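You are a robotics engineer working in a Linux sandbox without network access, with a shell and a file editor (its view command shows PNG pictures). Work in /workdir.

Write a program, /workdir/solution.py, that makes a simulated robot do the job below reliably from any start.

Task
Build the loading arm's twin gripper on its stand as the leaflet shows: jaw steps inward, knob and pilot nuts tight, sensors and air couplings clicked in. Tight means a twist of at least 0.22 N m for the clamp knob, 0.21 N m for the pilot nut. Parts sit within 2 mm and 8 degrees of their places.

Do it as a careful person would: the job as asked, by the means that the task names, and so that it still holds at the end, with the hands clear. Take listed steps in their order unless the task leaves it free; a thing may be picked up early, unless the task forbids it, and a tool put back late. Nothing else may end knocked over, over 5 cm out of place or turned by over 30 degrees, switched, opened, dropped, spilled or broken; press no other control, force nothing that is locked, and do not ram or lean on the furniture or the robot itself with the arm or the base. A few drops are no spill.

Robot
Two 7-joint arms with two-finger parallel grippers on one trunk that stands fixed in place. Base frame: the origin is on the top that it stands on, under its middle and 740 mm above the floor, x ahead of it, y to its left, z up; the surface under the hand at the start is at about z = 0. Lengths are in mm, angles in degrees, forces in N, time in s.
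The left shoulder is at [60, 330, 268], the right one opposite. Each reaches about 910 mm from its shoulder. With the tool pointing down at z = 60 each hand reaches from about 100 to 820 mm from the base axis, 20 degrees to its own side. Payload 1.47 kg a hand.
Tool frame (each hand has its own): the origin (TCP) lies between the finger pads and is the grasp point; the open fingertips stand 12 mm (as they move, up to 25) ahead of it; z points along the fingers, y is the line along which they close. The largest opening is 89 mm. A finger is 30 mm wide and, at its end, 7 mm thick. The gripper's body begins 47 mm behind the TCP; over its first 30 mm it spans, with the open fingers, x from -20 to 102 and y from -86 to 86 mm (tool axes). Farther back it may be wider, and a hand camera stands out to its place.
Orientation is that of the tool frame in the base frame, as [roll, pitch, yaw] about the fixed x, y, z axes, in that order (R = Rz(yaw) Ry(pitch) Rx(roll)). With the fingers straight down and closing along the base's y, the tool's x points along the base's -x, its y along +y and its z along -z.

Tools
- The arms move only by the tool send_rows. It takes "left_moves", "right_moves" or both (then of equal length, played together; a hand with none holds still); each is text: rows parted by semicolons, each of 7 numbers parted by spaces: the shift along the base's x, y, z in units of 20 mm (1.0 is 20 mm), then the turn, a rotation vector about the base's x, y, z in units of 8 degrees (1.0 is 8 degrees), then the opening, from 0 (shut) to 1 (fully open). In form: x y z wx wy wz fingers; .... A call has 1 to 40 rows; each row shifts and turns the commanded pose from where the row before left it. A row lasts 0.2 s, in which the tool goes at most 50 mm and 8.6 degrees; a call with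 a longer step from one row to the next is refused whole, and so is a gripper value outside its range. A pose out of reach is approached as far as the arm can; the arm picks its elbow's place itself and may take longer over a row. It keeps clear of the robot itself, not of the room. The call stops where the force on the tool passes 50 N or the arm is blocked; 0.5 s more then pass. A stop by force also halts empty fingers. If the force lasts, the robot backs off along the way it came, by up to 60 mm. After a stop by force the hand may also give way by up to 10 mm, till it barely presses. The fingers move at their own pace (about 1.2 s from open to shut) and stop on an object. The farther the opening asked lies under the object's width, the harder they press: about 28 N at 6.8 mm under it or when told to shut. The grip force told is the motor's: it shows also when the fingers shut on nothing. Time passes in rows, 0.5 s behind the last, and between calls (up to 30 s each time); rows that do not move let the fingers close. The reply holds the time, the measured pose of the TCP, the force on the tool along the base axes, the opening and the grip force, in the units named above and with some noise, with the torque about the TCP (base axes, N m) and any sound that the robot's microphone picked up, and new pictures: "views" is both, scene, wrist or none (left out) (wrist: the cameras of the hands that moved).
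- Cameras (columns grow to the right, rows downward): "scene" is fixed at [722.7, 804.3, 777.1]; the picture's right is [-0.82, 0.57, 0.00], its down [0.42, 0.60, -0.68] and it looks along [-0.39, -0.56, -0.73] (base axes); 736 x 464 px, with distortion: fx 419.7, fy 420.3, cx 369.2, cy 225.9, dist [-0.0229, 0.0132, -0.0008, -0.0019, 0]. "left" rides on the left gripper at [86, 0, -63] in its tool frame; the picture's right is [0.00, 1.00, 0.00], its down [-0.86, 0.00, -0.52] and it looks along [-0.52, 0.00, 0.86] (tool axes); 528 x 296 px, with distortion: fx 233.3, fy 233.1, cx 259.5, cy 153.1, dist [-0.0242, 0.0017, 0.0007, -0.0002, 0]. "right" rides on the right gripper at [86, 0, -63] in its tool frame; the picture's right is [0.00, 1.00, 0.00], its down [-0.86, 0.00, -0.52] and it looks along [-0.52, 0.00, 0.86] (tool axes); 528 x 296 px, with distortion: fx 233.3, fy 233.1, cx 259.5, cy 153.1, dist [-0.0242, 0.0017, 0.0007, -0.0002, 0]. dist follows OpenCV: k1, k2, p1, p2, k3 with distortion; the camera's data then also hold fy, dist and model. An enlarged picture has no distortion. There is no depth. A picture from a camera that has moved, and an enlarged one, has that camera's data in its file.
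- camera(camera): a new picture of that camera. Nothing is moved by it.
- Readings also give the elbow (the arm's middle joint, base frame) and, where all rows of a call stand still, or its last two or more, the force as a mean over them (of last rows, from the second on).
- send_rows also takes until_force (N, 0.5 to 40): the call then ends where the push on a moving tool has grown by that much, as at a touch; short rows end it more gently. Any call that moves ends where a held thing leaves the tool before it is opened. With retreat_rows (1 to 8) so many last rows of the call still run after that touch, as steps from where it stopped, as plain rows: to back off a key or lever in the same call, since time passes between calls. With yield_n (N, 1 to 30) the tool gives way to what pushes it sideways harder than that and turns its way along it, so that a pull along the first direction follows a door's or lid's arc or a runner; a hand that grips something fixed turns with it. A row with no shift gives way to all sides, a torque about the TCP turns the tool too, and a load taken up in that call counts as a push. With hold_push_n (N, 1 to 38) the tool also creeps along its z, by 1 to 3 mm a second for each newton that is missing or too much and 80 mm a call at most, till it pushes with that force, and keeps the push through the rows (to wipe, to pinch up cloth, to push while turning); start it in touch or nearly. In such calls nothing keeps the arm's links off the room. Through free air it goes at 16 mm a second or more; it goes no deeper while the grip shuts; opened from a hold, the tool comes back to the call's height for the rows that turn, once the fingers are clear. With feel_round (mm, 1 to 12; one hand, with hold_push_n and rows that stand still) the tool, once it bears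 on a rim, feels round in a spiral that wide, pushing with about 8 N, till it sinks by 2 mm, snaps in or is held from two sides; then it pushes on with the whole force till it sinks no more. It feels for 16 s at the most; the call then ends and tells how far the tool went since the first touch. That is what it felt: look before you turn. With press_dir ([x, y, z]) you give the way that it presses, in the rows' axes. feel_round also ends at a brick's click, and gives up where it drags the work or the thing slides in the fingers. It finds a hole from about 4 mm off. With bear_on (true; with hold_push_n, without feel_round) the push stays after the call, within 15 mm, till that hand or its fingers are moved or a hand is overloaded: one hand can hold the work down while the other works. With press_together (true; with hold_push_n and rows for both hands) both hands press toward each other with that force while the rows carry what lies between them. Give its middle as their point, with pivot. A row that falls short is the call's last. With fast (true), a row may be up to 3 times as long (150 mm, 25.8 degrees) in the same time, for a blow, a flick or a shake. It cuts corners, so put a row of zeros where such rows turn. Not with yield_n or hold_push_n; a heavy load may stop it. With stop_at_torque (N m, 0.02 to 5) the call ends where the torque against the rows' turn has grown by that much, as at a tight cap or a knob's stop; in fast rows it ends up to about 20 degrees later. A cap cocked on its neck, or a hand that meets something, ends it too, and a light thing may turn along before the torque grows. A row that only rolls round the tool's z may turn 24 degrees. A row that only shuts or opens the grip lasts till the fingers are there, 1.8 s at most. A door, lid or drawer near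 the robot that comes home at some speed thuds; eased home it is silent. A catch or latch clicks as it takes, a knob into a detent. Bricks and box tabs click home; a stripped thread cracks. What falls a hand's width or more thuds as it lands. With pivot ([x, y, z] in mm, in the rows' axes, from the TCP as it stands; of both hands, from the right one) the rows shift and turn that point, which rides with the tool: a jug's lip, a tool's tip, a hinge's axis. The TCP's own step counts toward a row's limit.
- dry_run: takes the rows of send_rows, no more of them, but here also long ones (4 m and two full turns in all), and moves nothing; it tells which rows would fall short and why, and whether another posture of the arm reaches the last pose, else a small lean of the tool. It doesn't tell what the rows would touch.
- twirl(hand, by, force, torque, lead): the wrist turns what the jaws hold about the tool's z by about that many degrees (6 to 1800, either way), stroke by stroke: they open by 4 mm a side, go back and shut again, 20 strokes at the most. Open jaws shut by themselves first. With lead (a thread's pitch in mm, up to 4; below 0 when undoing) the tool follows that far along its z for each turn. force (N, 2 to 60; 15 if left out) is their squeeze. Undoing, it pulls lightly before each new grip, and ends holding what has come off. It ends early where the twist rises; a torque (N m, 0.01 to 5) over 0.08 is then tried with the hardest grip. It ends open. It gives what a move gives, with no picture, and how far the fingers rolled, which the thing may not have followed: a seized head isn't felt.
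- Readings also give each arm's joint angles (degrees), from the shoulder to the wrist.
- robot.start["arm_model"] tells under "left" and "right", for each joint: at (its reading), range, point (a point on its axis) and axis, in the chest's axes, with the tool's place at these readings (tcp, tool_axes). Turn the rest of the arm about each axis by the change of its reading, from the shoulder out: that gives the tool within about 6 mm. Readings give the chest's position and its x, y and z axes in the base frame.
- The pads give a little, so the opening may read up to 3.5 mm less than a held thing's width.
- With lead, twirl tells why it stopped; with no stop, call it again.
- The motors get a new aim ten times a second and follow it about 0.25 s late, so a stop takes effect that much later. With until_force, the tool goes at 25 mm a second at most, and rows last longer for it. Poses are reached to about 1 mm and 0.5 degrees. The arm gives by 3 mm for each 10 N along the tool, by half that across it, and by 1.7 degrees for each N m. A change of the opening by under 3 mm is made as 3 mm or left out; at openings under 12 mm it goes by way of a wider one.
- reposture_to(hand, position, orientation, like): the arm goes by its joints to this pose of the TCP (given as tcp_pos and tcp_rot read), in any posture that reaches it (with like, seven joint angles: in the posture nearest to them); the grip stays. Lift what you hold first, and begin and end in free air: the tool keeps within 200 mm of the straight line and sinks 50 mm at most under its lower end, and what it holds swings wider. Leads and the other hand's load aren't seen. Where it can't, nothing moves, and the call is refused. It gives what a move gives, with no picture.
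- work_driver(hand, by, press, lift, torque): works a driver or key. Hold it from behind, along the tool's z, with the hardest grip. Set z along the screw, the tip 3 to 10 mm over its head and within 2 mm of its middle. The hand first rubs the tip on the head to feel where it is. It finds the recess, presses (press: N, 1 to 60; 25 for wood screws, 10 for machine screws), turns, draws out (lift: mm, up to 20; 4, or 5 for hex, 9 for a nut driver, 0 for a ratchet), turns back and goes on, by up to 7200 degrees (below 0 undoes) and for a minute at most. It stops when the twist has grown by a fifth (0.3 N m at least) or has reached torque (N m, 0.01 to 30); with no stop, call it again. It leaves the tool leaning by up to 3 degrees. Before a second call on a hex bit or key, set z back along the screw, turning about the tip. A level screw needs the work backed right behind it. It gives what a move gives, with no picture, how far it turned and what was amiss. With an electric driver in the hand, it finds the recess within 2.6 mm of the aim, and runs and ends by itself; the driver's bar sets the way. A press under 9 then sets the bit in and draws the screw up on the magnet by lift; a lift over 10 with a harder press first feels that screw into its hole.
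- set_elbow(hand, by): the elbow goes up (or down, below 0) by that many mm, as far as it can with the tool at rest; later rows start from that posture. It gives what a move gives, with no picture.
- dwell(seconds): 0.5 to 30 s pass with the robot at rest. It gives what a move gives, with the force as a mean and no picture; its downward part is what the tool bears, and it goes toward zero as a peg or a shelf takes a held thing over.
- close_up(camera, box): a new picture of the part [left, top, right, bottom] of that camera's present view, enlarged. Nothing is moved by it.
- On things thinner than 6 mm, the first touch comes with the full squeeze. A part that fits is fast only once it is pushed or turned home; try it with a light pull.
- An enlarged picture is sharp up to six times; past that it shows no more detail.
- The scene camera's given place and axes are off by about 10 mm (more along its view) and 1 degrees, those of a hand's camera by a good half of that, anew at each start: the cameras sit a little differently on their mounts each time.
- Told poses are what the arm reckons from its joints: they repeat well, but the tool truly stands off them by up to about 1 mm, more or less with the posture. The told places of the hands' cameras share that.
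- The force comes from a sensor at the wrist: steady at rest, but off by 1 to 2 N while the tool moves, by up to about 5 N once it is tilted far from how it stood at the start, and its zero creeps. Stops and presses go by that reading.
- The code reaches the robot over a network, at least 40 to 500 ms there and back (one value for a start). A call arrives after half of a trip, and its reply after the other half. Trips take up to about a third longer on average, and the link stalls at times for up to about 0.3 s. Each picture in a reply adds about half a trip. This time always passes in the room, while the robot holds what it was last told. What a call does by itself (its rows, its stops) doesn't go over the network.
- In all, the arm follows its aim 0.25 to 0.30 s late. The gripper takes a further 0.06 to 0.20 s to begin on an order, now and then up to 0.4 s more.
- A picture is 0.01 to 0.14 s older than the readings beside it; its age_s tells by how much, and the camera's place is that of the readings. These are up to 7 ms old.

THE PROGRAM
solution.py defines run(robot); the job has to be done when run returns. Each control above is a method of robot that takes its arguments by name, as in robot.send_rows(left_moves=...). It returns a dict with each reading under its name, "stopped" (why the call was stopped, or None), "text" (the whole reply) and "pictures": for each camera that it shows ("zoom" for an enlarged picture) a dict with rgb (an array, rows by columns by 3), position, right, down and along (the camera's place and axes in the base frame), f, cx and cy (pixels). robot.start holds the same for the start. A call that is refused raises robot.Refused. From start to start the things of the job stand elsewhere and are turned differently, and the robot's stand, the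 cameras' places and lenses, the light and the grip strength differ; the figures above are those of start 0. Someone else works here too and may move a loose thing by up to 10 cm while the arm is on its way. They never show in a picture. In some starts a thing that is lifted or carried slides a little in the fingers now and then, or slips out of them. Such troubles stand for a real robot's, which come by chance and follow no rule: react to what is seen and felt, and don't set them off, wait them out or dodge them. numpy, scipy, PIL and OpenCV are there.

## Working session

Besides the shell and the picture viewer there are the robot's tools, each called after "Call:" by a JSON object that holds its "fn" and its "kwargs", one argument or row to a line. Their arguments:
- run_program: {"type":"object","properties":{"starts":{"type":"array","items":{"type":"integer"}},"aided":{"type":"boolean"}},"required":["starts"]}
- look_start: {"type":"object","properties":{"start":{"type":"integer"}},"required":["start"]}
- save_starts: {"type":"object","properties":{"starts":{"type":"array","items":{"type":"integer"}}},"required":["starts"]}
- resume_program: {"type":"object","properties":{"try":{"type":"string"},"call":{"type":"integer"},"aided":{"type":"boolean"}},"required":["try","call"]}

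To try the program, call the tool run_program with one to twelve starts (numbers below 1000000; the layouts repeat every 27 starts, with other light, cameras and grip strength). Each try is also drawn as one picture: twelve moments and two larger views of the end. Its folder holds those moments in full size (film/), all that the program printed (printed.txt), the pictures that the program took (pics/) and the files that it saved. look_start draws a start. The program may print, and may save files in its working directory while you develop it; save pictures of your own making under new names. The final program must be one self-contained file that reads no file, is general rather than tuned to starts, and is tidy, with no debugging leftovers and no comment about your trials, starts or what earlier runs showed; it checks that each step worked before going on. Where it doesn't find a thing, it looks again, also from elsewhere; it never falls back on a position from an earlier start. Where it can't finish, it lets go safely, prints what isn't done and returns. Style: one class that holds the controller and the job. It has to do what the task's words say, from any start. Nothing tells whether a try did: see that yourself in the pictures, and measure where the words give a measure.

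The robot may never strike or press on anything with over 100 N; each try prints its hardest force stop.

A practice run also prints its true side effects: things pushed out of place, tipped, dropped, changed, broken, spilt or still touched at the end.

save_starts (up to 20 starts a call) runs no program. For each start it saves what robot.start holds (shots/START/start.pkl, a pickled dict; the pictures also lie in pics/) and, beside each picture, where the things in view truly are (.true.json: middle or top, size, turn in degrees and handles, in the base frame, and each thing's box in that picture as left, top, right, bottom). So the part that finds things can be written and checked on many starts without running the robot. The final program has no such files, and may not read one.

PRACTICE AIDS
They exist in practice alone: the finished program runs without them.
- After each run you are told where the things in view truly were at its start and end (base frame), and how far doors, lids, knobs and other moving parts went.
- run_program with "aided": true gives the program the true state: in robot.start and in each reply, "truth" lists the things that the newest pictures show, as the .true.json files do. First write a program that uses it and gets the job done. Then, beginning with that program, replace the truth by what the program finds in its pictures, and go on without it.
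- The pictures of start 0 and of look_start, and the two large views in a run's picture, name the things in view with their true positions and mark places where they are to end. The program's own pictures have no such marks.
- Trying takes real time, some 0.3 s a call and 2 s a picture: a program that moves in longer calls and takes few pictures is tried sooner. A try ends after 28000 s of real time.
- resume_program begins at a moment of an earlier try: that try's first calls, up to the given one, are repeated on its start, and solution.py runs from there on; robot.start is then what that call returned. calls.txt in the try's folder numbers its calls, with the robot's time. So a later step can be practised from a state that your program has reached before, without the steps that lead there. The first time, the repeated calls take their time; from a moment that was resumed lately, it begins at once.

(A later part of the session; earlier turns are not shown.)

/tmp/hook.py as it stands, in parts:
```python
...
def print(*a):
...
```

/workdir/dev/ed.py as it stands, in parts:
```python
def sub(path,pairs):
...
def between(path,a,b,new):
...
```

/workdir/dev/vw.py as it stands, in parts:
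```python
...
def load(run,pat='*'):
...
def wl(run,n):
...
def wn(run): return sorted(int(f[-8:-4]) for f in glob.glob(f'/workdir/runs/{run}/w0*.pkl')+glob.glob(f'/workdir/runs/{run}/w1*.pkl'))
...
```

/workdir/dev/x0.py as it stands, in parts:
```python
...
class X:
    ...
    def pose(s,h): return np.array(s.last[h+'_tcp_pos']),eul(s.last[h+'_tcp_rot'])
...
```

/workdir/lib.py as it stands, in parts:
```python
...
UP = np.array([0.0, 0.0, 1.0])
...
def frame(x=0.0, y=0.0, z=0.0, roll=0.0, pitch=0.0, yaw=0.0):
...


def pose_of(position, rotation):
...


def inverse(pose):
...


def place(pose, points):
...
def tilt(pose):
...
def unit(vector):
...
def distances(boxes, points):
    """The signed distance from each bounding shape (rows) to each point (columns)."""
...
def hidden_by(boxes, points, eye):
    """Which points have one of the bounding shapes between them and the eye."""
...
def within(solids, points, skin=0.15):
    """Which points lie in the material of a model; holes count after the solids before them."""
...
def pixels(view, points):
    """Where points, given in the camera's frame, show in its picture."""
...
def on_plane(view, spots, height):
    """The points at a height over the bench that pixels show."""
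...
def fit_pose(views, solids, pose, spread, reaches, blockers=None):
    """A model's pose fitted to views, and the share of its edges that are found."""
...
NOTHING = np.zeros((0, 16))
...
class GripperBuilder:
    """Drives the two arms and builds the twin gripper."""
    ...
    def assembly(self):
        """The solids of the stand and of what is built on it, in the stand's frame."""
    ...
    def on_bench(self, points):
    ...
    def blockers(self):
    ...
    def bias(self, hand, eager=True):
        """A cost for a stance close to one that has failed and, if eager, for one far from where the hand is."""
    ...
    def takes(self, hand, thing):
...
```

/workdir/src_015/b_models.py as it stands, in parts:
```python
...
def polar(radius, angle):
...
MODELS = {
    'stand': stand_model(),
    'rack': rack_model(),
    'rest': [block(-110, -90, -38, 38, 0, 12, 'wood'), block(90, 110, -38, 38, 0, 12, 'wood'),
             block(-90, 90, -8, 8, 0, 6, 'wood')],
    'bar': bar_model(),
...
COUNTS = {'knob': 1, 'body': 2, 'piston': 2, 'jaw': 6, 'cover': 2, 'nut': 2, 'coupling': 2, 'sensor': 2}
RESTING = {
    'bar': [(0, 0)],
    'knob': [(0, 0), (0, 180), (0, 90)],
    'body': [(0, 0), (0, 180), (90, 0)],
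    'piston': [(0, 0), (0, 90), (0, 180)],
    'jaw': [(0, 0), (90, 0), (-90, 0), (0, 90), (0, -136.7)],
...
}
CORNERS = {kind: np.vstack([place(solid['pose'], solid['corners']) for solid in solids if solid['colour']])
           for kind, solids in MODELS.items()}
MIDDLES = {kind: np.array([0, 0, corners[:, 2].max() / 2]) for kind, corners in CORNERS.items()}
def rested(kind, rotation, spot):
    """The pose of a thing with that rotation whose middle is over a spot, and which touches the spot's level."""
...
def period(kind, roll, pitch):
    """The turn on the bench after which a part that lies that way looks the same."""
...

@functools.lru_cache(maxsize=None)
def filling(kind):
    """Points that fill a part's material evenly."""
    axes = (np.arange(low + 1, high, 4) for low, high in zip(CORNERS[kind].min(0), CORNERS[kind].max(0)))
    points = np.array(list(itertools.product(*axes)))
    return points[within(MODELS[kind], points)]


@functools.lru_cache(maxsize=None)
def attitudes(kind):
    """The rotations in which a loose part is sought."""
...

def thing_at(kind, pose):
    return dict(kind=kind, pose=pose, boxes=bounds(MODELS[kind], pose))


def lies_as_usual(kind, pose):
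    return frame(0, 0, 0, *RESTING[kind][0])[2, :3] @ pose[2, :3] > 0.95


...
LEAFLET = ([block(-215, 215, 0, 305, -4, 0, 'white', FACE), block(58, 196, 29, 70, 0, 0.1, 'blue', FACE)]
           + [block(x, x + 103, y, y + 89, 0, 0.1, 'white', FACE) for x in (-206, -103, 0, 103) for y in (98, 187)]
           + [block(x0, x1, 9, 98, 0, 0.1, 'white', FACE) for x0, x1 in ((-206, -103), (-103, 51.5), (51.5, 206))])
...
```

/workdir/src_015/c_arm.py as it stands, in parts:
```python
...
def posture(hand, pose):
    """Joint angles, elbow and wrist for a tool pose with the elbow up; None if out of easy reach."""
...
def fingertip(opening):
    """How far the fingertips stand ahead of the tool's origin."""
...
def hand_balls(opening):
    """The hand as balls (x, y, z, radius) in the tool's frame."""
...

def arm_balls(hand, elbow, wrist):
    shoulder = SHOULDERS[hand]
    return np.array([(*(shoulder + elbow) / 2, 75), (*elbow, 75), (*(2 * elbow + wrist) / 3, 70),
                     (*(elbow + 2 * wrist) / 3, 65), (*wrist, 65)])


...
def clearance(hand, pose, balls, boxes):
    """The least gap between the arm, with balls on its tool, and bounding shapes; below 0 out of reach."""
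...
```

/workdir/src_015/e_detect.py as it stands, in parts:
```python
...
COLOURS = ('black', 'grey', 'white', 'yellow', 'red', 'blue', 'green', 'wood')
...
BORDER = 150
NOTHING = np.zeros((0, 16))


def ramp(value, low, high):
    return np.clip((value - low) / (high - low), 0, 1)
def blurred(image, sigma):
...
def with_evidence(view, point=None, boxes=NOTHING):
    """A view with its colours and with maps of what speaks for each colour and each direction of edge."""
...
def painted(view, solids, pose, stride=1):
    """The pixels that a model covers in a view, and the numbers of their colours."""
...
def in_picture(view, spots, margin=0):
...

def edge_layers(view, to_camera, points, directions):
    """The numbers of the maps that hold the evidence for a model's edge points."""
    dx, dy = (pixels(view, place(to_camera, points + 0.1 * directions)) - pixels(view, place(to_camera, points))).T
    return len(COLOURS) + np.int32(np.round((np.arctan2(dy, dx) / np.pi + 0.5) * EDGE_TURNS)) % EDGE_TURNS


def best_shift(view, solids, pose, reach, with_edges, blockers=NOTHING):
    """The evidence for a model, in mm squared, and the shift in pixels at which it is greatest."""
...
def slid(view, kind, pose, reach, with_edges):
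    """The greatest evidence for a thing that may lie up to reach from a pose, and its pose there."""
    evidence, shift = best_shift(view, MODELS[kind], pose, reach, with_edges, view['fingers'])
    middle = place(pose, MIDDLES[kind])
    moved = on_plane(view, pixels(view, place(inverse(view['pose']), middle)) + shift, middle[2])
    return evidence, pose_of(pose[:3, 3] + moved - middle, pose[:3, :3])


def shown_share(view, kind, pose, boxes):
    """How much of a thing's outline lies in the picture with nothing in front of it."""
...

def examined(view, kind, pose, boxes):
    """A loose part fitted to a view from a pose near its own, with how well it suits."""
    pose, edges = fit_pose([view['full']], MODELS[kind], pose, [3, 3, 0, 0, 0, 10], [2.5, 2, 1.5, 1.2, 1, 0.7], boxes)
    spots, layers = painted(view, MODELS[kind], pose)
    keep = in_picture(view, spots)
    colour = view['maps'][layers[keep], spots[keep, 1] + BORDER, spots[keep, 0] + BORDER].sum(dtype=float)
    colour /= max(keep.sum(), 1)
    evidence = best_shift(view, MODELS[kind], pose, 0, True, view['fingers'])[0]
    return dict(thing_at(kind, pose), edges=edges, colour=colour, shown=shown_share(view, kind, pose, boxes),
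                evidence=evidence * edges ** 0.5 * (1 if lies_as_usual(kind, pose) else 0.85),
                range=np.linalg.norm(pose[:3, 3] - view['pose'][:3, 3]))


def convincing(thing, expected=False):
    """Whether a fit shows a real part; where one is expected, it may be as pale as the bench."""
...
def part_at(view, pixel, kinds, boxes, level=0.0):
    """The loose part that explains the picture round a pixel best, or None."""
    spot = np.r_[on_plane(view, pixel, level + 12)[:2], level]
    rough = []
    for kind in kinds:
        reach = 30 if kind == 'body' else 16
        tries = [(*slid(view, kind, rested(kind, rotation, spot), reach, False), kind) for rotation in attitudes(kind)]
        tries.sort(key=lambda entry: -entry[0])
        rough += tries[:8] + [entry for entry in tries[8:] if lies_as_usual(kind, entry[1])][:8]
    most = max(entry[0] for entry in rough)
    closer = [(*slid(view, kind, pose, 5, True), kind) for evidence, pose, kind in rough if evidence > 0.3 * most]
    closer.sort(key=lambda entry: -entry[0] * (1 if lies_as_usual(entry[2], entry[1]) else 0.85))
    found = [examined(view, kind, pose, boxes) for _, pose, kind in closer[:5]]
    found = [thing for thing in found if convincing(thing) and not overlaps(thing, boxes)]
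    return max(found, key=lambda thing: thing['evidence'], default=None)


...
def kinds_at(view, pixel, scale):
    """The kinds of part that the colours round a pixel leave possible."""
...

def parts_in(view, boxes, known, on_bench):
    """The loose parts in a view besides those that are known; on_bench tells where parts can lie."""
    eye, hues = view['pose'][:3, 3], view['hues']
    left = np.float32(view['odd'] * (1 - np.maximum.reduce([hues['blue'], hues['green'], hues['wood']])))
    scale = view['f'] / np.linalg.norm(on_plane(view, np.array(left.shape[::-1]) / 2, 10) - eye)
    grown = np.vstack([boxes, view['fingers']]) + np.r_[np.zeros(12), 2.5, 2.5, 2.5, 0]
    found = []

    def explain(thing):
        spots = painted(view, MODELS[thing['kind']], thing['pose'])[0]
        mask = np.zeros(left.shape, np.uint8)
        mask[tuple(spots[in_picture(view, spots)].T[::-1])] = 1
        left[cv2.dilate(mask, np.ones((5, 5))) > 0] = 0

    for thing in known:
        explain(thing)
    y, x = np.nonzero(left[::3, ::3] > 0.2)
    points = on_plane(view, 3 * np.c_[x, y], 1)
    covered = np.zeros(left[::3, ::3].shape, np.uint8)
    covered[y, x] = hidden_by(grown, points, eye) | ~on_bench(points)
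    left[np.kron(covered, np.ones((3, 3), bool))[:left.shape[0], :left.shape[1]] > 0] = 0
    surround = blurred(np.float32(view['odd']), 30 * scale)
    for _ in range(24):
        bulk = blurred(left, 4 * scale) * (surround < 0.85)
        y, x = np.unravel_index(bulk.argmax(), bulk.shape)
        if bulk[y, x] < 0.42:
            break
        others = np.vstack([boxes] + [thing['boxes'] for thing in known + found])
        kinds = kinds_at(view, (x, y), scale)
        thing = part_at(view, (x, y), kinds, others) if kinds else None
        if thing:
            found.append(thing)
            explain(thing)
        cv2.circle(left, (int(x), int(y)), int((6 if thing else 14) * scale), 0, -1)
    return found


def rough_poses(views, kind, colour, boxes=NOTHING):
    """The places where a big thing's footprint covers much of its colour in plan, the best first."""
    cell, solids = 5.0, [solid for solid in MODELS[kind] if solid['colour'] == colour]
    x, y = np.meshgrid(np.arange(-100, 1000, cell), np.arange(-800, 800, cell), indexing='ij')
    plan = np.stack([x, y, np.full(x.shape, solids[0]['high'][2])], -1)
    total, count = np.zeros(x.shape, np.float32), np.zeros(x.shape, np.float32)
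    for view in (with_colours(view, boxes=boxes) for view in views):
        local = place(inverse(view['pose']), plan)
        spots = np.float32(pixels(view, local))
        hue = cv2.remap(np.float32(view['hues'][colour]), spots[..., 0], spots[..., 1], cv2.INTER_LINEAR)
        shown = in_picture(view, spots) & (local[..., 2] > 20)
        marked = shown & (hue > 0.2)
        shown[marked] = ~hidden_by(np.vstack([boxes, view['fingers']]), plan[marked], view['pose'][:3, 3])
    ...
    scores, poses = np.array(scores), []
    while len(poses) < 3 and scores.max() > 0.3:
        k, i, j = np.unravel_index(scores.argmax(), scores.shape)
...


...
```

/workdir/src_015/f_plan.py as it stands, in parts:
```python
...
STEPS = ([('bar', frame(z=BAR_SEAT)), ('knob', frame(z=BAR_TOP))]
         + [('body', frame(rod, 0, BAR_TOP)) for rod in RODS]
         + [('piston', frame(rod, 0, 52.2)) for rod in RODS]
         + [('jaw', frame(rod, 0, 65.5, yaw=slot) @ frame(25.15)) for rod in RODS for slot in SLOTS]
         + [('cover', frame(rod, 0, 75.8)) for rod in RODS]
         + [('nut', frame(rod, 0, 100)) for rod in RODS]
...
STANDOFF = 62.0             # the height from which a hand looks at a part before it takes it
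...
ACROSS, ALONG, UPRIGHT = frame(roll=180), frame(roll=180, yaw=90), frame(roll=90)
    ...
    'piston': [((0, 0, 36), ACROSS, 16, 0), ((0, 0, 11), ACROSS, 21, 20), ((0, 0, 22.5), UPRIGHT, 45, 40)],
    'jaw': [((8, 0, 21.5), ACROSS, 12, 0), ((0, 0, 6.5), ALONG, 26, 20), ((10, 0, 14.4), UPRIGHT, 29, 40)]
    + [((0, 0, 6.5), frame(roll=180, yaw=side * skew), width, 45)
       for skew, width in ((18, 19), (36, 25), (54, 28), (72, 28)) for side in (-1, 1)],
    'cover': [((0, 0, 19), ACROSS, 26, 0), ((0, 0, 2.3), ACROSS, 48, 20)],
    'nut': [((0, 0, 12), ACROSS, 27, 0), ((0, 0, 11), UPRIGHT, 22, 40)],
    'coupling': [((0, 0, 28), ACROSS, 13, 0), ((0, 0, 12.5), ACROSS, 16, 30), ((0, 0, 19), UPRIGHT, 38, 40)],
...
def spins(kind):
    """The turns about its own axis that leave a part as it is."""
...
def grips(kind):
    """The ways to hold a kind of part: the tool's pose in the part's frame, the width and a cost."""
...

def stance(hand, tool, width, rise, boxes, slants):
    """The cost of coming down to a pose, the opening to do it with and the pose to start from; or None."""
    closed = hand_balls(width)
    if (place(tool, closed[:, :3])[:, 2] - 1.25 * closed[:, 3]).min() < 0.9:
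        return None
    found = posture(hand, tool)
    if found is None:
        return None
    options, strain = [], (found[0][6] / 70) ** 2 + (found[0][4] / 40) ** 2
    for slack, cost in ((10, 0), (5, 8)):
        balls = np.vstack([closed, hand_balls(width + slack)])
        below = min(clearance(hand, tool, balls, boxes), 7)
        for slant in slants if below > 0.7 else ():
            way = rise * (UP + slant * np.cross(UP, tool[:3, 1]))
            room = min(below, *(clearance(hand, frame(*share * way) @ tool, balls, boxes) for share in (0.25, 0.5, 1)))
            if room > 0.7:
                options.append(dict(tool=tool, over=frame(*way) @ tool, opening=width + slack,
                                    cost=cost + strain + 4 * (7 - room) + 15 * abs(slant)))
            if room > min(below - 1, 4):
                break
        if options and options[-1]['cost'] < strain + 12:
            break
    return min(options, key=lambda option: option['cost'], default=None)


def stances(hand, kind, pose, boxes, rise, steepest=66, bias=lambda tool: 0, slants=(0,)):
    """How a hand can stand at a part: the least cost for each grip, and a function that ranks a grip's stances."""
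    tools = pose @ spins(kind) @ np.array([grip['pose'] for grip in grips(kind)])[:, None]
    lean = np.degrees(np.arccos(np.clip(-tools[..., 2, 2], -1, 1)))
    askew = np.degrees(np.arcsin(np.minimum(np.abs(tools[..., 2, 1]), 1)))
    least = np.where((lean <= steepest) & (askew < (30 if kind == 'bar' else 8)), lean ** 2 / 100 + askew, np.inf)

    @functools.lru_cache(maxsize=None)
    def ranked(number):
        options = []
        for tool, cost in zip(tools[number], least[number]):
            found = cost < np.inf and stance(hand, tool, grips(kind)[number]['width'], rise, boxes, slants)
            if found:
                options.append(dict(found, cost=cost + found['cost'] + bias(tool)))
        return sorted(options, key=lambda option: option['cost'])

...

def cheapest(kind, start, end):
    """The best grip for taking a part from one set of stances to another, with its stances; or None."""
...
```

View /workdir/v/a.png

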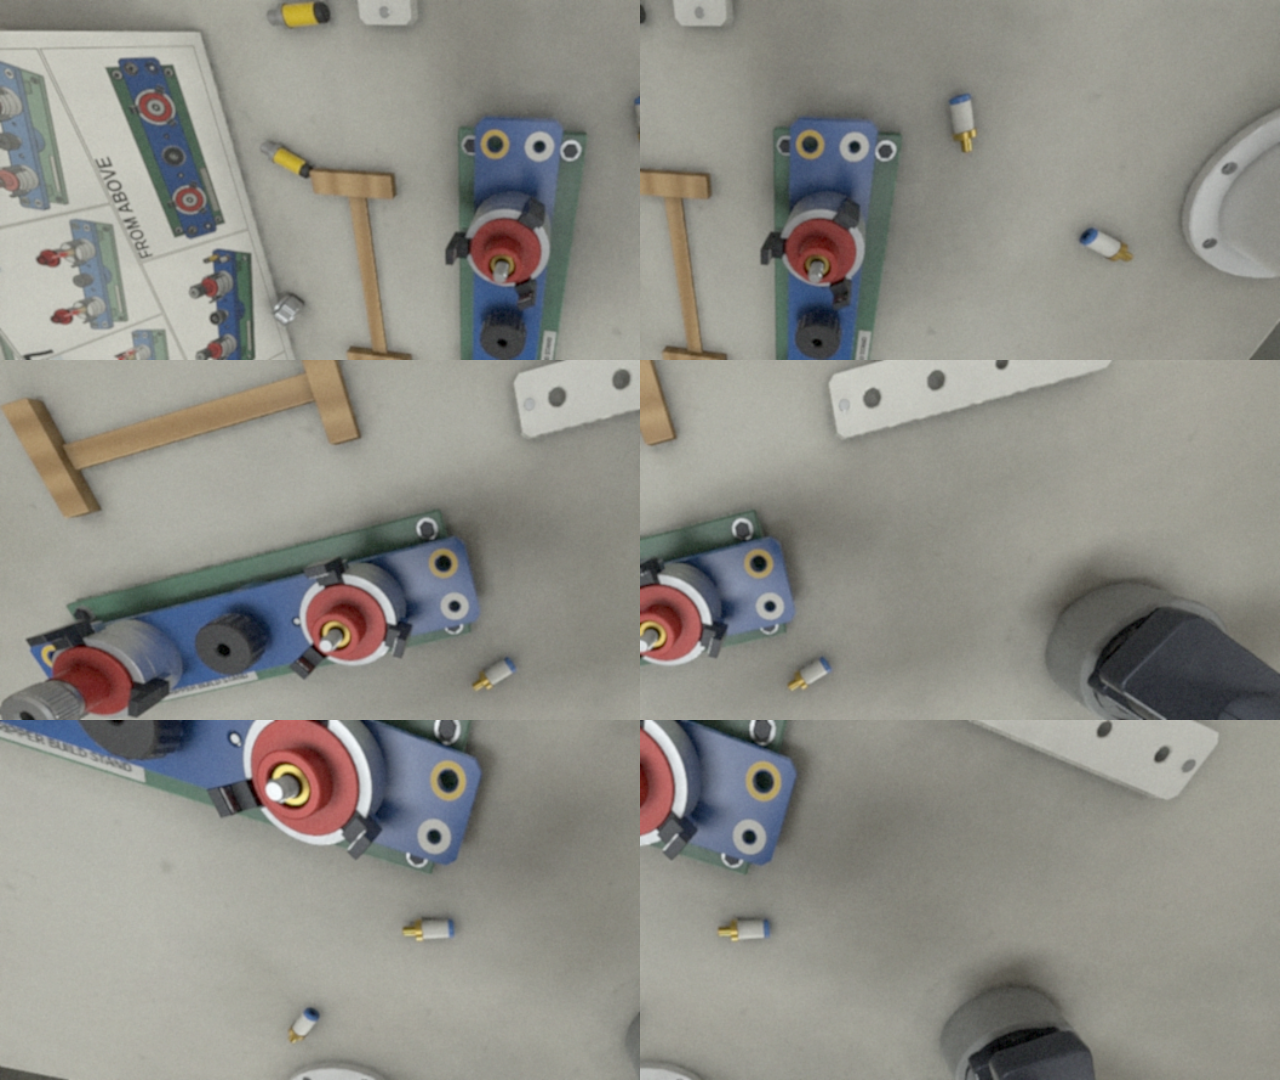

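```bash
cd /workdir
cat > /tmp/e.py <<'E'
from ed import *
sub('src/b_models.py',[
("""CORNERS = {kind:""","""# Ways in which a part can be let go so that it settles on its base.
TILTED = {'jaw': [(0, -22), (0, -40)], 'cover': [(0, 20), (0, 40)], 'body': [(20, 0)], 'knob': [(0, 12)]}
CORNERS = {kind:"""),
("""def thing_at(kind, pose):""","""@functools.lru_cache(maxsize=None)
def all_attitudes(kind):
    \"\"\"Rotations spread evenly over all that a part can have; a nut is the same either way up.\"\"\"
    return [(frame(pitch=pitch, yaw=yaw) @ frame(yaw=spin))[:3, :3]
            for pitch in range(0, 91 if kind == 'nut' else 181, 18)
            for yaw in np.linspace(0, 360, max(1, round(polar(20, pitch)[1])), endpoint=False)
            for spin in range(0, period(kind, 0, 0), 20)]


def thing_at(kind, pose):"""),
("""def lies_as_usual(kind, pose):
    return frame(0, 0, 0, *RESTING[kind][0])[2, :3] @ pose[2, :3] > 0.95
""","""def middle_of(thing):
    return place(thing['pose'], MIDDLES[thing['kind']])


def upset(kind, pose):
    \"\"\"By how much a part is tipped from the way in which it usually lies.\"\"\"
    return abs(tilt(pose) - RESTING[kind][0][1])


def lies_as_usual(kind, pose):
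    return upset(kind, pose) < 10
"""),
])
sub('src/c_arm.py',[
("""def arm_balls(hand, elbow, wrist):""","""def swept_balls(first, last):
    \"\"\"The hand as balls while its fingers go from one opening to another.\"\"\"
    openings = np.linspace(first, last, int(abs(last - first) / 18) + 2)
    return np.unique(np.vstack([hand_balls(round(opening)) for opening in openings]), axis=0)


def arm_balls(hand, elbow, wrist):"""),
])
sub('src/f_plan.py',[
("""    'jaw': [((8, 0, 21.5), ACROSS, 12, 0), ((0, 0, 6.5), ALONG, 26, 20), ((10, 0, 14.4), UPRIGHT, 29, 40)]
""","""    'jaw': [((8, 0, 21.5), ACROSS, 12, 0), ((0, 0, 6.5), ALONG, 26, 20), ((10, 0, 14.4), UPRIGHT, 29, 40),
            ((4, 0, 13), ACROSS, 12, 15)] + [((10.2, y, 26), ALONG, 5.5, 30) for y in (-2.5, 2.5)]
"""),
("""    'nut': [((0, 0, 12), ACROSS, 27, 0), ((0, 0, 11), UPRIGHT, 22, 40)],""",
"""    'nut': [((0, 0, 12), ACROSS, 27, 0), ((0, 0, 17), ACROSS, 27, 15), ((0, 0, 11), UPRIGHT, 22, 40)],"""),
])
between('src/f_plan.py','def stance(hand','def cheapest','''def stance(hand, tool, width, rise, boxes, slants):
    """The cost of coming down to a pose, the opening to do it with and the pose to start from; or None."""
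    found = posture(hand, tool)
    if found is None:
        return None
    options, strain = [], (found[0][6] / 70) ** 2 + (found[0][4] / 40) ** 2
    sideways = unit(np.cross(UP, tool[:3, 1]))
    upward = np.cross(tool[:3, 1], sideways)
    for slack, cost in ((10, 0), (5, 8)):
        balls = np.vstack([hand_balls(width), hand_balls(width + slack)])
        below = min(clearance(hand, tool, balls, boxes), 7)
        for slant in slants if below > 0.7 else ():
            way = rise * (upward / upward[2] + slant * sideways)
            room = min(below, *(clearance(hand, frame(*share * way) @ tool, balls, boxes) for share in (0.25, 0.5, 1)))
            if room > 0.7:
                options.append(dict(tool=tool, over=frame(*way) @ tool, opening=width + slack,
                                    cost=cost + strain + 4 * (7 - room) + 15 * abs(slant)))
            if room > min(below - 1, 4):
                break
        if options and options[-1]['cost'] < strain + 12:
            break
    return min(options, key=lambda option: option['cost'], default=None)


def stances(hand, kind, pose, boxes, rise, steepest=66, skew=8, bias=lambda tool: 0, slants=(0,), choice=None):
    """How a hand can stand at a part: the least cost for each grip, and a function that ranks a grip's stances."""
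    choice = choice or grips(kind)
    widths = np.array([grip['width'] for grip in choice])
    tools = pose @ spins(kind) @ np.array([grip['pose'] for grip in choice])[:, None]
    lean = np.degrees(np.arccos(np.clip(-tools[..., 2, 2], -1, 1)))
    askew = np.degrees(np.arcsin(np.minimum(np.abs(tools[..., 2, 1]), 1)))
    usable = (lean <= steepest) & (askew < skew)
    for width in set(widths):
        these = usable & (widths == width)[:, None]
        balls = np.vstack([hand_balls(width), hand_balls(width + 5)])
        heights = tools[these][:, 2, :3] @ balls[:, :3].T + tools[these][:, 2, 3:]
        usable[these] = (heights - 1.25 * balls[:, 3]).min(1) > 0.9
    least = np.where(usable, lean ** 2 / 100 + askew * (1 if kind == 'bar' else 2), np.inf)

    @functools.lru_cache(maxsize=None)
    def ranked(number):
        options = []
        for tool, cost in zip(tools[number], least[number]):
            found = cost < np.inf and stance(hand, tool, choice[number]['width'], rise, boxes, slants)
            if found:
                options.append(dict(found, cost=cost + found['cost'] + bias(tool)))
        return sorted(options, key=lambda option: option['cost'])

    return least.min(1), ranked


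''')
open('/workdir/src/f_plan.py','a').write('''
def moves(hand, kind, takes, way, spots, boxes):
    """Plans for taking a part and laying it down in a certain way at one of some spots."""
    for spot, yaw in itertools.product(spots, range(0, period(kind, *way), 30)):
        goal = rested(kind, frame(0, 0, 0, *way, yaw)[:3, :3], spot)
        puts = stances(hand, kind, goal, boxes, STANDOFF)
        if np.isinf(takes[0] + puts[0]).all():
            return
        plan = cheapest(kind, takes, puts)
        if plan:
            settles = way in TILTED.get(kind, ())
            yield dict(plan, hand=hand, goal=rested(kind, frame(yaw=yaw)[:3, :3], spot) if settles else goal)


def ways_to_lay(kind, below=np.inf):
    """The ways to lay a part down that leave it tipped by less than an angle, the best first."""
    odd = sorted((upset(kind, frame(0, 0, 0, *way)), way) for way in RESTING[kind][1:])
    return RESTING[kind][:1] + TILTED.get(kind, []) + [way for angle, way in odd if angle < below]

''')
s=open('/workdir/src/f_plan.py').read().replace("default=None)\n\n\ndef moves","default=None)\n\n\ndef moves");open('/workdir/src/f_plan.py','w').write(s)
E
./py /tmp/e.py; tail -42 src/f_plan.py | head -24; ./py build.py
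cat > dev/t21.py <<'E'
# bench-only feasibility of transitions, with the contact area of the cheapest grip
from vw import *
import time
def area(kind,g):
    w=g['width'];tip=fingertip(w);out=[]
    P=np.array([(x,0,tip-z) for x in np.arange(-14.5,15) for z in np.arange(.5,38)])
    for s in(-1,1): out.append(within(MODELS[kind],place(g['pose'],P+[0,s*(w/2-1),0]),0).sum())
    return min(out)
for kind in COUNTS:
    t=time.time();G=grips(kind);C=np.array([g['cost'] for g in G]);print(kind,len(G),'%.1fs'%(time.time()-t))
    S=lambda way:stances('left',kind,rested(kind,frame(0,0,0,*way)[:3,:3],[400,200,0]),NOTHING,60)[0]
    for a in RESTING[kind][1:]:
        for b in ways_to_lay(kind,upset(kind,frame(0,0,0,*a))-20):
            tot=S(a)+S(b)+C;n=np.isfinite(tot).sum()
            if n:
                o=[]
                for i in np.argsort(tot)[:min(n,4)]: o.append('w%g c%d a%d L%d/%d'%(G[i]['width'],G[i]['cost'],area(kind,G[i]),10*S(a)[i]**.5,10*S(b)[i]**.5))
                print('  ',a,b,n,'; '.join(o))
            else: print('  ',a,b,'none')
E
./py dev/t21.py
```

```text
        options = []
        for tool, cost in zip(tools[number], least[number]):
            found = cost < np.inf and stance(hand, tool, choice[number]['width'], rise, boxes, slants)
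            if found:
                options.append(dict(found, cost=cost + found['cost'] + bias(tool)))
        return sorted(options, key=lambda option: option['cost'])

    return least.min(1), ranked


def cheapest(kind, start, end):
    """The best grip for taking a part from one set of stances to another, with its stances; or None."""
    costs = np.array([grip['cost'] for grip in grips(kind)])
    floor, found = costs + start[0] + end[0], []
    for number in np.argsort(floor):
        if len(found) == 5 or floor[number] >= min([np.inf] + [plan['cost'] for plan in found]):
            break
        if start[1](number) and end[1](number):
            take, puts = start[1](number)[0], end[1](number)
            found.append(dict(grip=number, take=take, puts=puts, cost=costs[number] + take['cost'] + puts[0]['cost']))
    return min(found, key=lambda plan: plan['cost'], default=None)



knob 354 0.1s
   (0, 180) (0, 0) none
   (0, 180) (0, 12) none
   (0, 180) (0, 90) 2 w35 c16 a167 L59/30; w35 c26 a149 L59/30
   (0, 90) (0, 0) 18 w35 c0 a258 L40/50; w35 c0 a262 L30/60; w35 c6 a227 L40/50; w35 c6 a219 L49/40
   (0, 90) (0, 12) 35 w35 c0 a258 L40/38; w35 c0 a258 L40/38; w35 c0 a262 L30/48; w35 c6 a227 L40/38
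body 386 0.3s
   (0, 180) (0, 0) none
   (0, 180) (20, 0) none
   (0, 180) (90, 0) 6 w58 c16 a357 L49/40; w58 c16 a392 L40/49; w58 c16 a316 L59/30; w58 c26 a377 L40/49
   (90, 0) (0, 0) 39 w58 c0 a213 L49/40; w58 c0 a211 L40/50; w58 c0 a220 L59/30; w58 c0 a215 L30/60
   (90, 0) (20, 0) 78 w58 c0 a215 L30/40; w58 c0 a211 L40/30; w58 c0 a215 L30/40; w58 c0 a211 L40/30
piston 509 0.1s
   (0, 90) (0, 0) 9 w16 c10 a133 L40/50; w16 c10 a116 L49/40; w16 c10 a113 L59/30; w16 c16 a86 L40/50
   (0, 180) (0, 0) none
   (0, 180) (0, 90) 12 w21 c30 a141 L49/40; w21 c30 a140 L40/49; w21 c30 a140 L59/30; w21 c30 a140 L29/60
jaw 8204 2.5s
   (90, 0) (0, 0) 5 w5.5 c46 a60 L49/40; w5.5 c46 a55 L59/30; w5.5 c56 a45 L49/40; w5.5 c56 a50 L40/50
   (90, 0) (0, -22) none
   (90, 0) (0, -40) none
   (-90, 0) (0, 0) 5 w5.5 c46 a60 L49/40; w5.5 c46 a55 L59/30; w5.5 c56 a45 L49/40; w5.5 c56 a50 L40/50
   (-90, 0) (0, -22) none
   (-90, 0) (0, -40) none
   (0, 90) (0, 0) none
   (0, 90) (0, -22) none
   (0, 90) (0, -40) none
   (0, -136.7) (0, 0) none
   (0, -136.7) (0, -22) none
   (0, -136.7) (0, -40) 5 w12 c25 a247 L56/40; w12 c26 a142 L56/40; w12 c26 a217 L36/60; w12 c31 a211 L56/40
   (0, -136.7) (-90, 0) none
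   (0, -136.7) (0, 90) none
   (0, -136.7) (90, 0) none
cover 437 0.1s
   (0, 180) (0, 0) none
   (0, 180) (0, 20) none
   (0, 180) (0, 40) none
   (0, 180) (0, 120) 78 w48 c20 a60 L29/30; w48 c20 a60 L30/30; w48 c20 a60 L40/20; w48 c20 a61 L20/40
   (0, 120) (0, 0) none
   (0, 120) (0, 20) 3 w48 c30 a59 L40/60; w48 c36 a50 L40/60; w48 c46 a45 L40/60
   (0, 120) (0, 40) 31 w48 c20 a61 L50/29; w48 c26 a56 L39/40; w48 c26 a56 L40/40; w48 c26 a56 L50/29
nut 672 0.1s
   (0, 90) (0, 0) 4 w27 c21 a179 L30/60; w27 c27 a136 L40/50; w27 c27 a152 L30/60; w27 c41 a81 L59/30
coupling 523 0.1s
   (0, 180) (0, 93.5) 7 w16 c46 a38 L40/46; w16 c46 a38 L49/36; w16 c46 a38 L29/56; w16 c46 a38 L59/26
sensor 573 0.2s
   (0, 180) (0, 93) 8 w16 c46 a31 L40/46; w16 c46 a31 L49/37; w16 c46 a30 L29/57; w16 c46 a30 L59/27
```

```bash
cd /workdir; cat > /tmp/e.py <<'E'
from ed import *
sub('src/b_models.py',[("'jaw': [(0, -22), (0, -40)]","'jaw': [(0, 18), (0, -22), (0, -40)]")])
sub('src/f_plan.py',[("""            ((4, 0, 13), ACROSS, 12, 15)] + [((10.2, y, 26), ALONG, 5.5, 30) for y in (-2.5, 2.5)]
""","""            ((4, 0, 13), ACROSS, 12, 15), ((0, 0, 17.5), ACROSS, 12, 35)]
    + [((10.2, y, 26), ALONG, 5.5, 30) for y in (-2.5, 2.5)]
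"""),("default=None)\n\n\n\ndef moves","default=None)\n\n\ndef moves") if "default=None)\n\n\n\ndef moves" in open('/workdir/src/f_plan.py').read() else ("def moves(","def moves(")])
sub('src/e_detect.py',[
("""NOTHING = np.zeros((0, 16))
""","""NOTHING = np.zeros((0, 16))
MAIN_COLOUR = {'knob': 'black', 'body': 'grey', 'piston': 'yellow', 'jaw': 'black', 'cover': 'red', 'nut': 'grey',
               'coupling': 'yellow', 'sensor': 'yellow'}
"""),
("""def edge_layers(view,""","""def cover_of(view, solids, pose):
    \"\"\"Which pixels of a view a model covers or touches.\"\"\"
    mask = np.zeros(view['image'].shape[:2], np.uint8)
    spots = painted(view, solids, pose)[0]
    mask[tuple(spots[in_picture(view, spots)].T[::-1])] = 1
    return cv2.dilate(mask, np.ones((5, 5))) > 0


def edge_layers(view,"""),
("""    middle = place(pose, MIDDLES[kind])
    moved =""","""    middle = place(pose, MIDDLES[kind])
    moved ="""),
("""def examined(view, kind, pose, boxes):
    \"\"\"A loose part fitted to a view from a pose near its own, with how well it suits.\"\"\"
    pose, edges = fit_pose([view['full']], MODELS[kind], pose, [3, 3, 0, 0, 0, 10], [2.5, 2, 1.5, 1.2, 1, 0.7], boxes)
    spots, layers = painted(view, MODELS[kind], pose)
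    keep = in_picture(view, spots)
    colour = view['maps'][layers[keep], spots[keep, 1] + BORDER, spots[keep, 0] + BORDER].sum(dtype=float)
    colour /= max(keep.sum(), 1)
    evidence = best_shift(view, MODELS[kind], pose, 0, True, view['fingers'])[0]
    return dict(thing_at(kind, pose), edges=edges, colour=colour, shown=shown_share(view, kind, pose, boxes),
                evidence=evidence * edges ** 0.5 * (1 if lies_as_usual(kind, pose) else 0.85),
                range=np.linalg.norm(pose[:3, 3] - view['pose'][:3, 3]))
""","""def colour_match(view, kind, pose):
    spots, layers = painted(view, MODELS[kind], pose)
    keep = in_picture(view, spots)
    total = view['maps'][layers[keep], spots[keep, 1] + BORDER, spots[keep, 0] + BORDER].sum(dtype=float)
    return total / max(keep.sum(), 1)


def examined(views, kind, pose, boxes, free=(3, 3, 0, 0, 0, 10)):
    \"\"\"A loose part fitted to views from a pose near its own, with how well it suits.\"\"\"
    pose, edges = fit_pose([view['full'] for view in views], MODELS[kind], pose, free, [2.5, 2, 1.5, 1.2, 1, 0.7], boxes)
    evidence = np.mean([best_shift(view, MODELS[kind], pose, 0, True, view['fingers'])[0] for view in views])
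    return dict(thing_at(kind, pose), edges=edges, shown=shown_share(views[0], kind, pose, boxes),
                colour=np.mean([colour_match(view, kind, pose) for view in views]),
                evidence=evidence * edges ** 0.5 * (1 if lies_as_usual(kind, pose) else 0.85),
                range=np.linalg.norm(pose[:3, 3] - views[0]['pose'][:3, 3]))
"""),
("found = [examined(view, kind, pose, boxes) for","found = [examined([view], kind, pose, boxes) for"),
("""def parts_in(view, boxes, known, on_bench):
    \"\"\"The loose parts in a view besides those that are known; on_bench tells where parts can lie.\"\"\"""",
"""def parts_in(view, sought, boxes, known, on_bench):
    \"\"\"The loose parts of the kinds sought that lie on the bench in a view, besides those that are known.\"\"\""""),
("""    found = []

    def explain(thing):
        spots = painted(view, MODELS[thing['kind']], thing['pose'])[0]
        mask = np.zeros(left.shape, np.uint8)
        mask[tuple(spots[in_picture(view, spots)].T[::-1])] = 1
        left[cv2.dilate(mask, np.ones((5, 5))) > 0] = 0

    for thing in known:
        explain(thing)
""","""    found = []
    for thing in known:
        left[cover_of(view, MODELS[thing['kind']], thing['pose'])] = 0
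"""),
("kinds = kinds_at(view, (x, y), scale)\n","kinds = [kind for kind in kinds_at(view, (x, y), scale) if kind in sought]\n"),
("""            explain(thing)
        cv2.circle""","""            left[cover_of(view, MODELS[thing['kind']], thing['pose'])] = 0
        cv2.circle"""),
("""def rough_poses(views, kind, colour, boxes=NOTHING):""","""def without(view, kind, models):
    \"\"\"A copy of a view in which what is known, as (solids, pose), speaks neither for nor against a kind of part.\"\"\"
    alike = {'black': ('black', 'grey'), 'grey': ('black', 'grey', 'white')}.get(MAIN_COLOUR[kind], [MAIN_COLOUR[kind]])
    known = np.zeros(view['image'].shape[:2], bool)
    for solids, pose in models:
        solids = [solid for solid in solids if solid['colour'] in alike]
        if solids and place(inverse(view['pose']), pose[:3, 3])[2] > 30:
            known |= cover_of(view, solids, pose)
    maps = view['maps'].copy()
    maps[:len(COLOURS), np.pad(known, BORDER)] = 0
    return dict(view, maps=maps, strange=np.float32(view['hues'][MAIN_COLOUR[kind]] * ~known))


def shows(view, points, boxes):
    local = place(inverse(view['pose']), points)
    shown = in_picture(view, pixels(view, local), 6) & (local[:, 2] > 20)
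    shown[shown] = ~hidden_by(np.vstack([boxes, view['fingers']]), points[shown], view['pose'][:3, 3])
    return shown


def strange_points(views, boxes, on_bench):
    \"\"\"Points just over the bench or a thing on it where views agree on an unexplained patch, the likeliest first.\"\"\"
    bulks, points = [blurred(view['strange'], 4) for view in views], [np.zeros((0, 3))]
    for view, bulk in zip(views, bulks):
        y, x = np.nonzero((bulk == cv2.dilate(bulk, np.ones((15, 15)))) & (bulk > 0.2))
        rays = on_plane(view, np.c_[x, y][np.argsort(-bulk[y, x])[:40]], np.arange(8, 115, 5)[:, None, None])
        rays = rays.reshape(-1, 3)
        room = np.minimum(distances(boxes, rays).min(0), rays[:, 2])
        points.append(rays[(room > 0) & (room < 16) & on_bench(rays) & shows(view, rays, boxes)])
    points = np.vstack(points)
    total, count = np.zeros(len(points)), np.full(len(points), 0.5)
    for view, bulk in zip(views, bulks):
        shown = shows(view, points, boxes)
        total[shown] += bulk[tuple(np.int32(pixels(view, place(inverse(view['pose']), points[shown]))).T[::-1])]
        count += shown
    score = total / count
    while score.max(initial=0) > 0.15:
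        best = points[score.argmax()]
        score[np.linalg.norm(points - best, axis=1) < 25] = 0
        yield best


def part_round(views, kind, point, boxes):
    \"\"\"The part that lies round a point, flat on the bench or in any other way, from several views; or None.\"\"\"
    views = sorted((view for view in views if shows(view, point[None], boxes)[0]),
                   key=lambda view: np.linalg.norm(view['pose'][:3, 3] - point))[:3]

    def centred(pose, reach, with_edges):
        middle, slopes, misses, total = place(pose, MIDDLES[kind]), [0.1 * np.eye(3)], [np.zeros(3)], 0
        for view in views:
            evidence, shift = best_shift(view, MODELS[kind], pose, reach, with_edges, view['fingers'])
            local = place(inverse(view['pose']), middle)
            slopes.append(np.c_[np.eye(2), -local[:2] / local[2]] @ view['pose'][:3, :3].T)
            misses.append(shift * local[2] / view['f'])
            total += evidence
        return total, frame(*np.linalg.lstsq(np.vstack(slopes), np.concatenate(misses), rcond=None)[0]) @ pose

    def best(poses, count, reach, with_edges):
        found = sorted((centred(pose, reach, with_edges) for pose in poses), key=lambda entry: -entry[0])
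        return [pose for _, pose in found[:count]]

    def about(point, rotations):
        return [pose_of(point - rotation @ MIDDLES[kind], rotation) for rotation in rotations]

    if not views:
        return None
    point = place(best(about(point, attitudes(kind)[::5]), 1, 14, False)[0], MIDDLES[kind])
    found = [examined(views, kind, rested(kind, pose[:3, :3], place(pose, MIDDLES[kind]) * [1, 1, 0]), boxes)
             for pose in best(best(about(point, attitudes(kind)), 30, 7, False), 5, 3, True)]
    for pose in best(best(about(point, all_attitudes(kind)), 60, 7, False), 6, 3, True):
        for _ in range(2):
            thing = examined(views, kind, pose, boxes, (3, 3, 3, 10, 10, 10))
            pose = thing['pose']
        if place(pose, CORNERS[kind])[:, 2].min() > -3:
            found.append(dict(thing, evidence=0.85 * thing['evidence']))
    return max((thing for thing in found if convincing(thing, expected=len(views) > 1)),
               key=lambda thing: thing['evidence'], default=None)


def rough_poses(views, kind, colour, boxes=NOTHING, least=0.3):"""),
("scores.max() > 0.3:","scores.max() > least:"),
])
E
./py /tmp/e.py; ./py build.py; ./py dev/t21.py | grep -A22 '^jaw' | grep '(0, 90) ('
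cat > dev/t22.py <<'E'
# multi-view location of slipped parts from the stored search views
from vw import *
import re,sys,time
def case(run,n,kind,nv=6):
    ws=[w for w in wn(run) if w>n][:nv];V=[wl(run,w) for w in ws];d=V[0]['d']
    fs=sorted(glob.glob(f'runs/{run}/state*.pk'),key=lambda f:int(f.split('state')[-1][:-3]));st=pickle.load(open(fs[0],'rb'))
    b=GripperBuilder.__new__(GripperBuilder);b.stand=d['stand'];b.bench=st['bench'];b.leaflet=d['leaflet'];b.built=STEPS[:d['built']];b.things=d['things']
    boxes=b.blockers();models=[(b.assembly(),b.stand),(LEAFLET[:1],b.leaflet)]+[(MODELS[t['kind']],t['pose']) for t in b.things]
    t0=time.time();E=[without(with_evidence(v,boxes=boxes),kind,models) for v in V]
    pts=list(itertools.islice(strange_points(E,boxes,b.on_bench),5));out=[];print(run,n,kind,'%.0fs'%(time.time()-t0))
    for p in pts:
        t0=time.time();t=part_round(E,kind,p,boxes)
        print('   ',place(inverse(b.stand),p).round(),t and (place(inverse(b.stand),middle_of(t)).round(1),t['pose'][2,:3].round(2),'e%.2f c%.2f ev%d'%(t['edges'],t['colour'],t['evidence'])),'%.0fs'%(time.time()-t0),flush=True)
        if t: out.append(t)
    return V,out
if __name__=='__main__':
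    for a in sys.argv[1:]:
        r,n,k=a.split(',');case('015_start'+r,int(n),k)
E
./py dev/t22.py 27,447,nut 2,206,jaw 2,360,jaw 31,153,piston 1,492,coupling
```

```text
   (0, 90) (0, 0) 3 w12 c47 a85 L30/60; w12 c51 a31 L59/30; w12 c61 a17 L59/30
   (0, 90) (0, 18) 27 w12 c31 a190 L49/22; w12 c31 a165 L59/12; w12 c41 a164 L49/22; w12 c45 a135 L40/32
   (0, 90) (0, -22) none
   (0, 90) (0, -40) none
015_start27 447 nut 1s
    [343. -66.  58.] None 1s
    [356. -76.  38.] None 1s
    [140. -37.  28.] (array([128.4, -30.2,  14.3]), array([-1.,  0.,  0.]), 'e0.61 c0.27 ev116') 1s
    [380. -58.   8.] (array([395.5, -77.5,  14.1]), array([-0.93,  0.02,  0.36]), 'e0.66 c0.97 ev789') 1s
    [143.  38.  28.] (array([142.5,  31.6,  14.3]), array([-1.,  0.,  0.]), 'e0.34 c0.36 ev115') 1s
015_start2 206 jaw 1s
    [ -44. -140.    8.] (array([ -43.8, -140.4,    5.7]), array([ 0.69,  0.  , -0.73]), 'e0.69 c0.89 ev664') 3s
    [-136.  -38.   18.] (array([-144.3,  -31.8,   22.2]), array([-0.07, -0.96,  0.28]), 'e0.61 c0.28 ev96') 2s
    [139. -37.  13.] None 3s
    [ 120. -281.   93.] None 2s
    [ 121. -263.  113.] None 2s
015_start2 360 jaw 0s
    [-160. -149.    8.] (array([-150.4, -151.1,    6.1]), array([ 0., -1.,  0.]), 'e0.55 c0.89 ev587') 3s
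    [-160.   -4.    8.] None 3s
    [-175.  -12.   28.] (array([-176.2,   -8.5,   27.8]), array([-0.73,  0.58,  0.36]), 'e0.39 c0.53 ev199') 2s
    [-139.  -37.   13.] None 2s
    [-155.  -42.   33.] (array([-163.7,  -17. ,   22.5]), array([ 0.46, -0.66, -0.6 ]), 'e0.37 c0.36 ev74') 3s
015_start31 153 piston 1s
    [-154. -120.   13.] (array([-161.4, -128.4,   10.8]), array([-1.,  0.,  0.]), 'e0.68 c0.78 ev809') 1s
    [ -12. -128.    8.] None 1s
    [-37. -85.   8.] None 1s
    [-61. -43.  73.] None 1s
015_start1 492 coupling 1s
    [263. -97.  13.] (array([ 272.3, -101.3,    7.9]), array([-1.  ,  0.  , -0.06]), 'e0.74 c0.57 ev377') 1s
```

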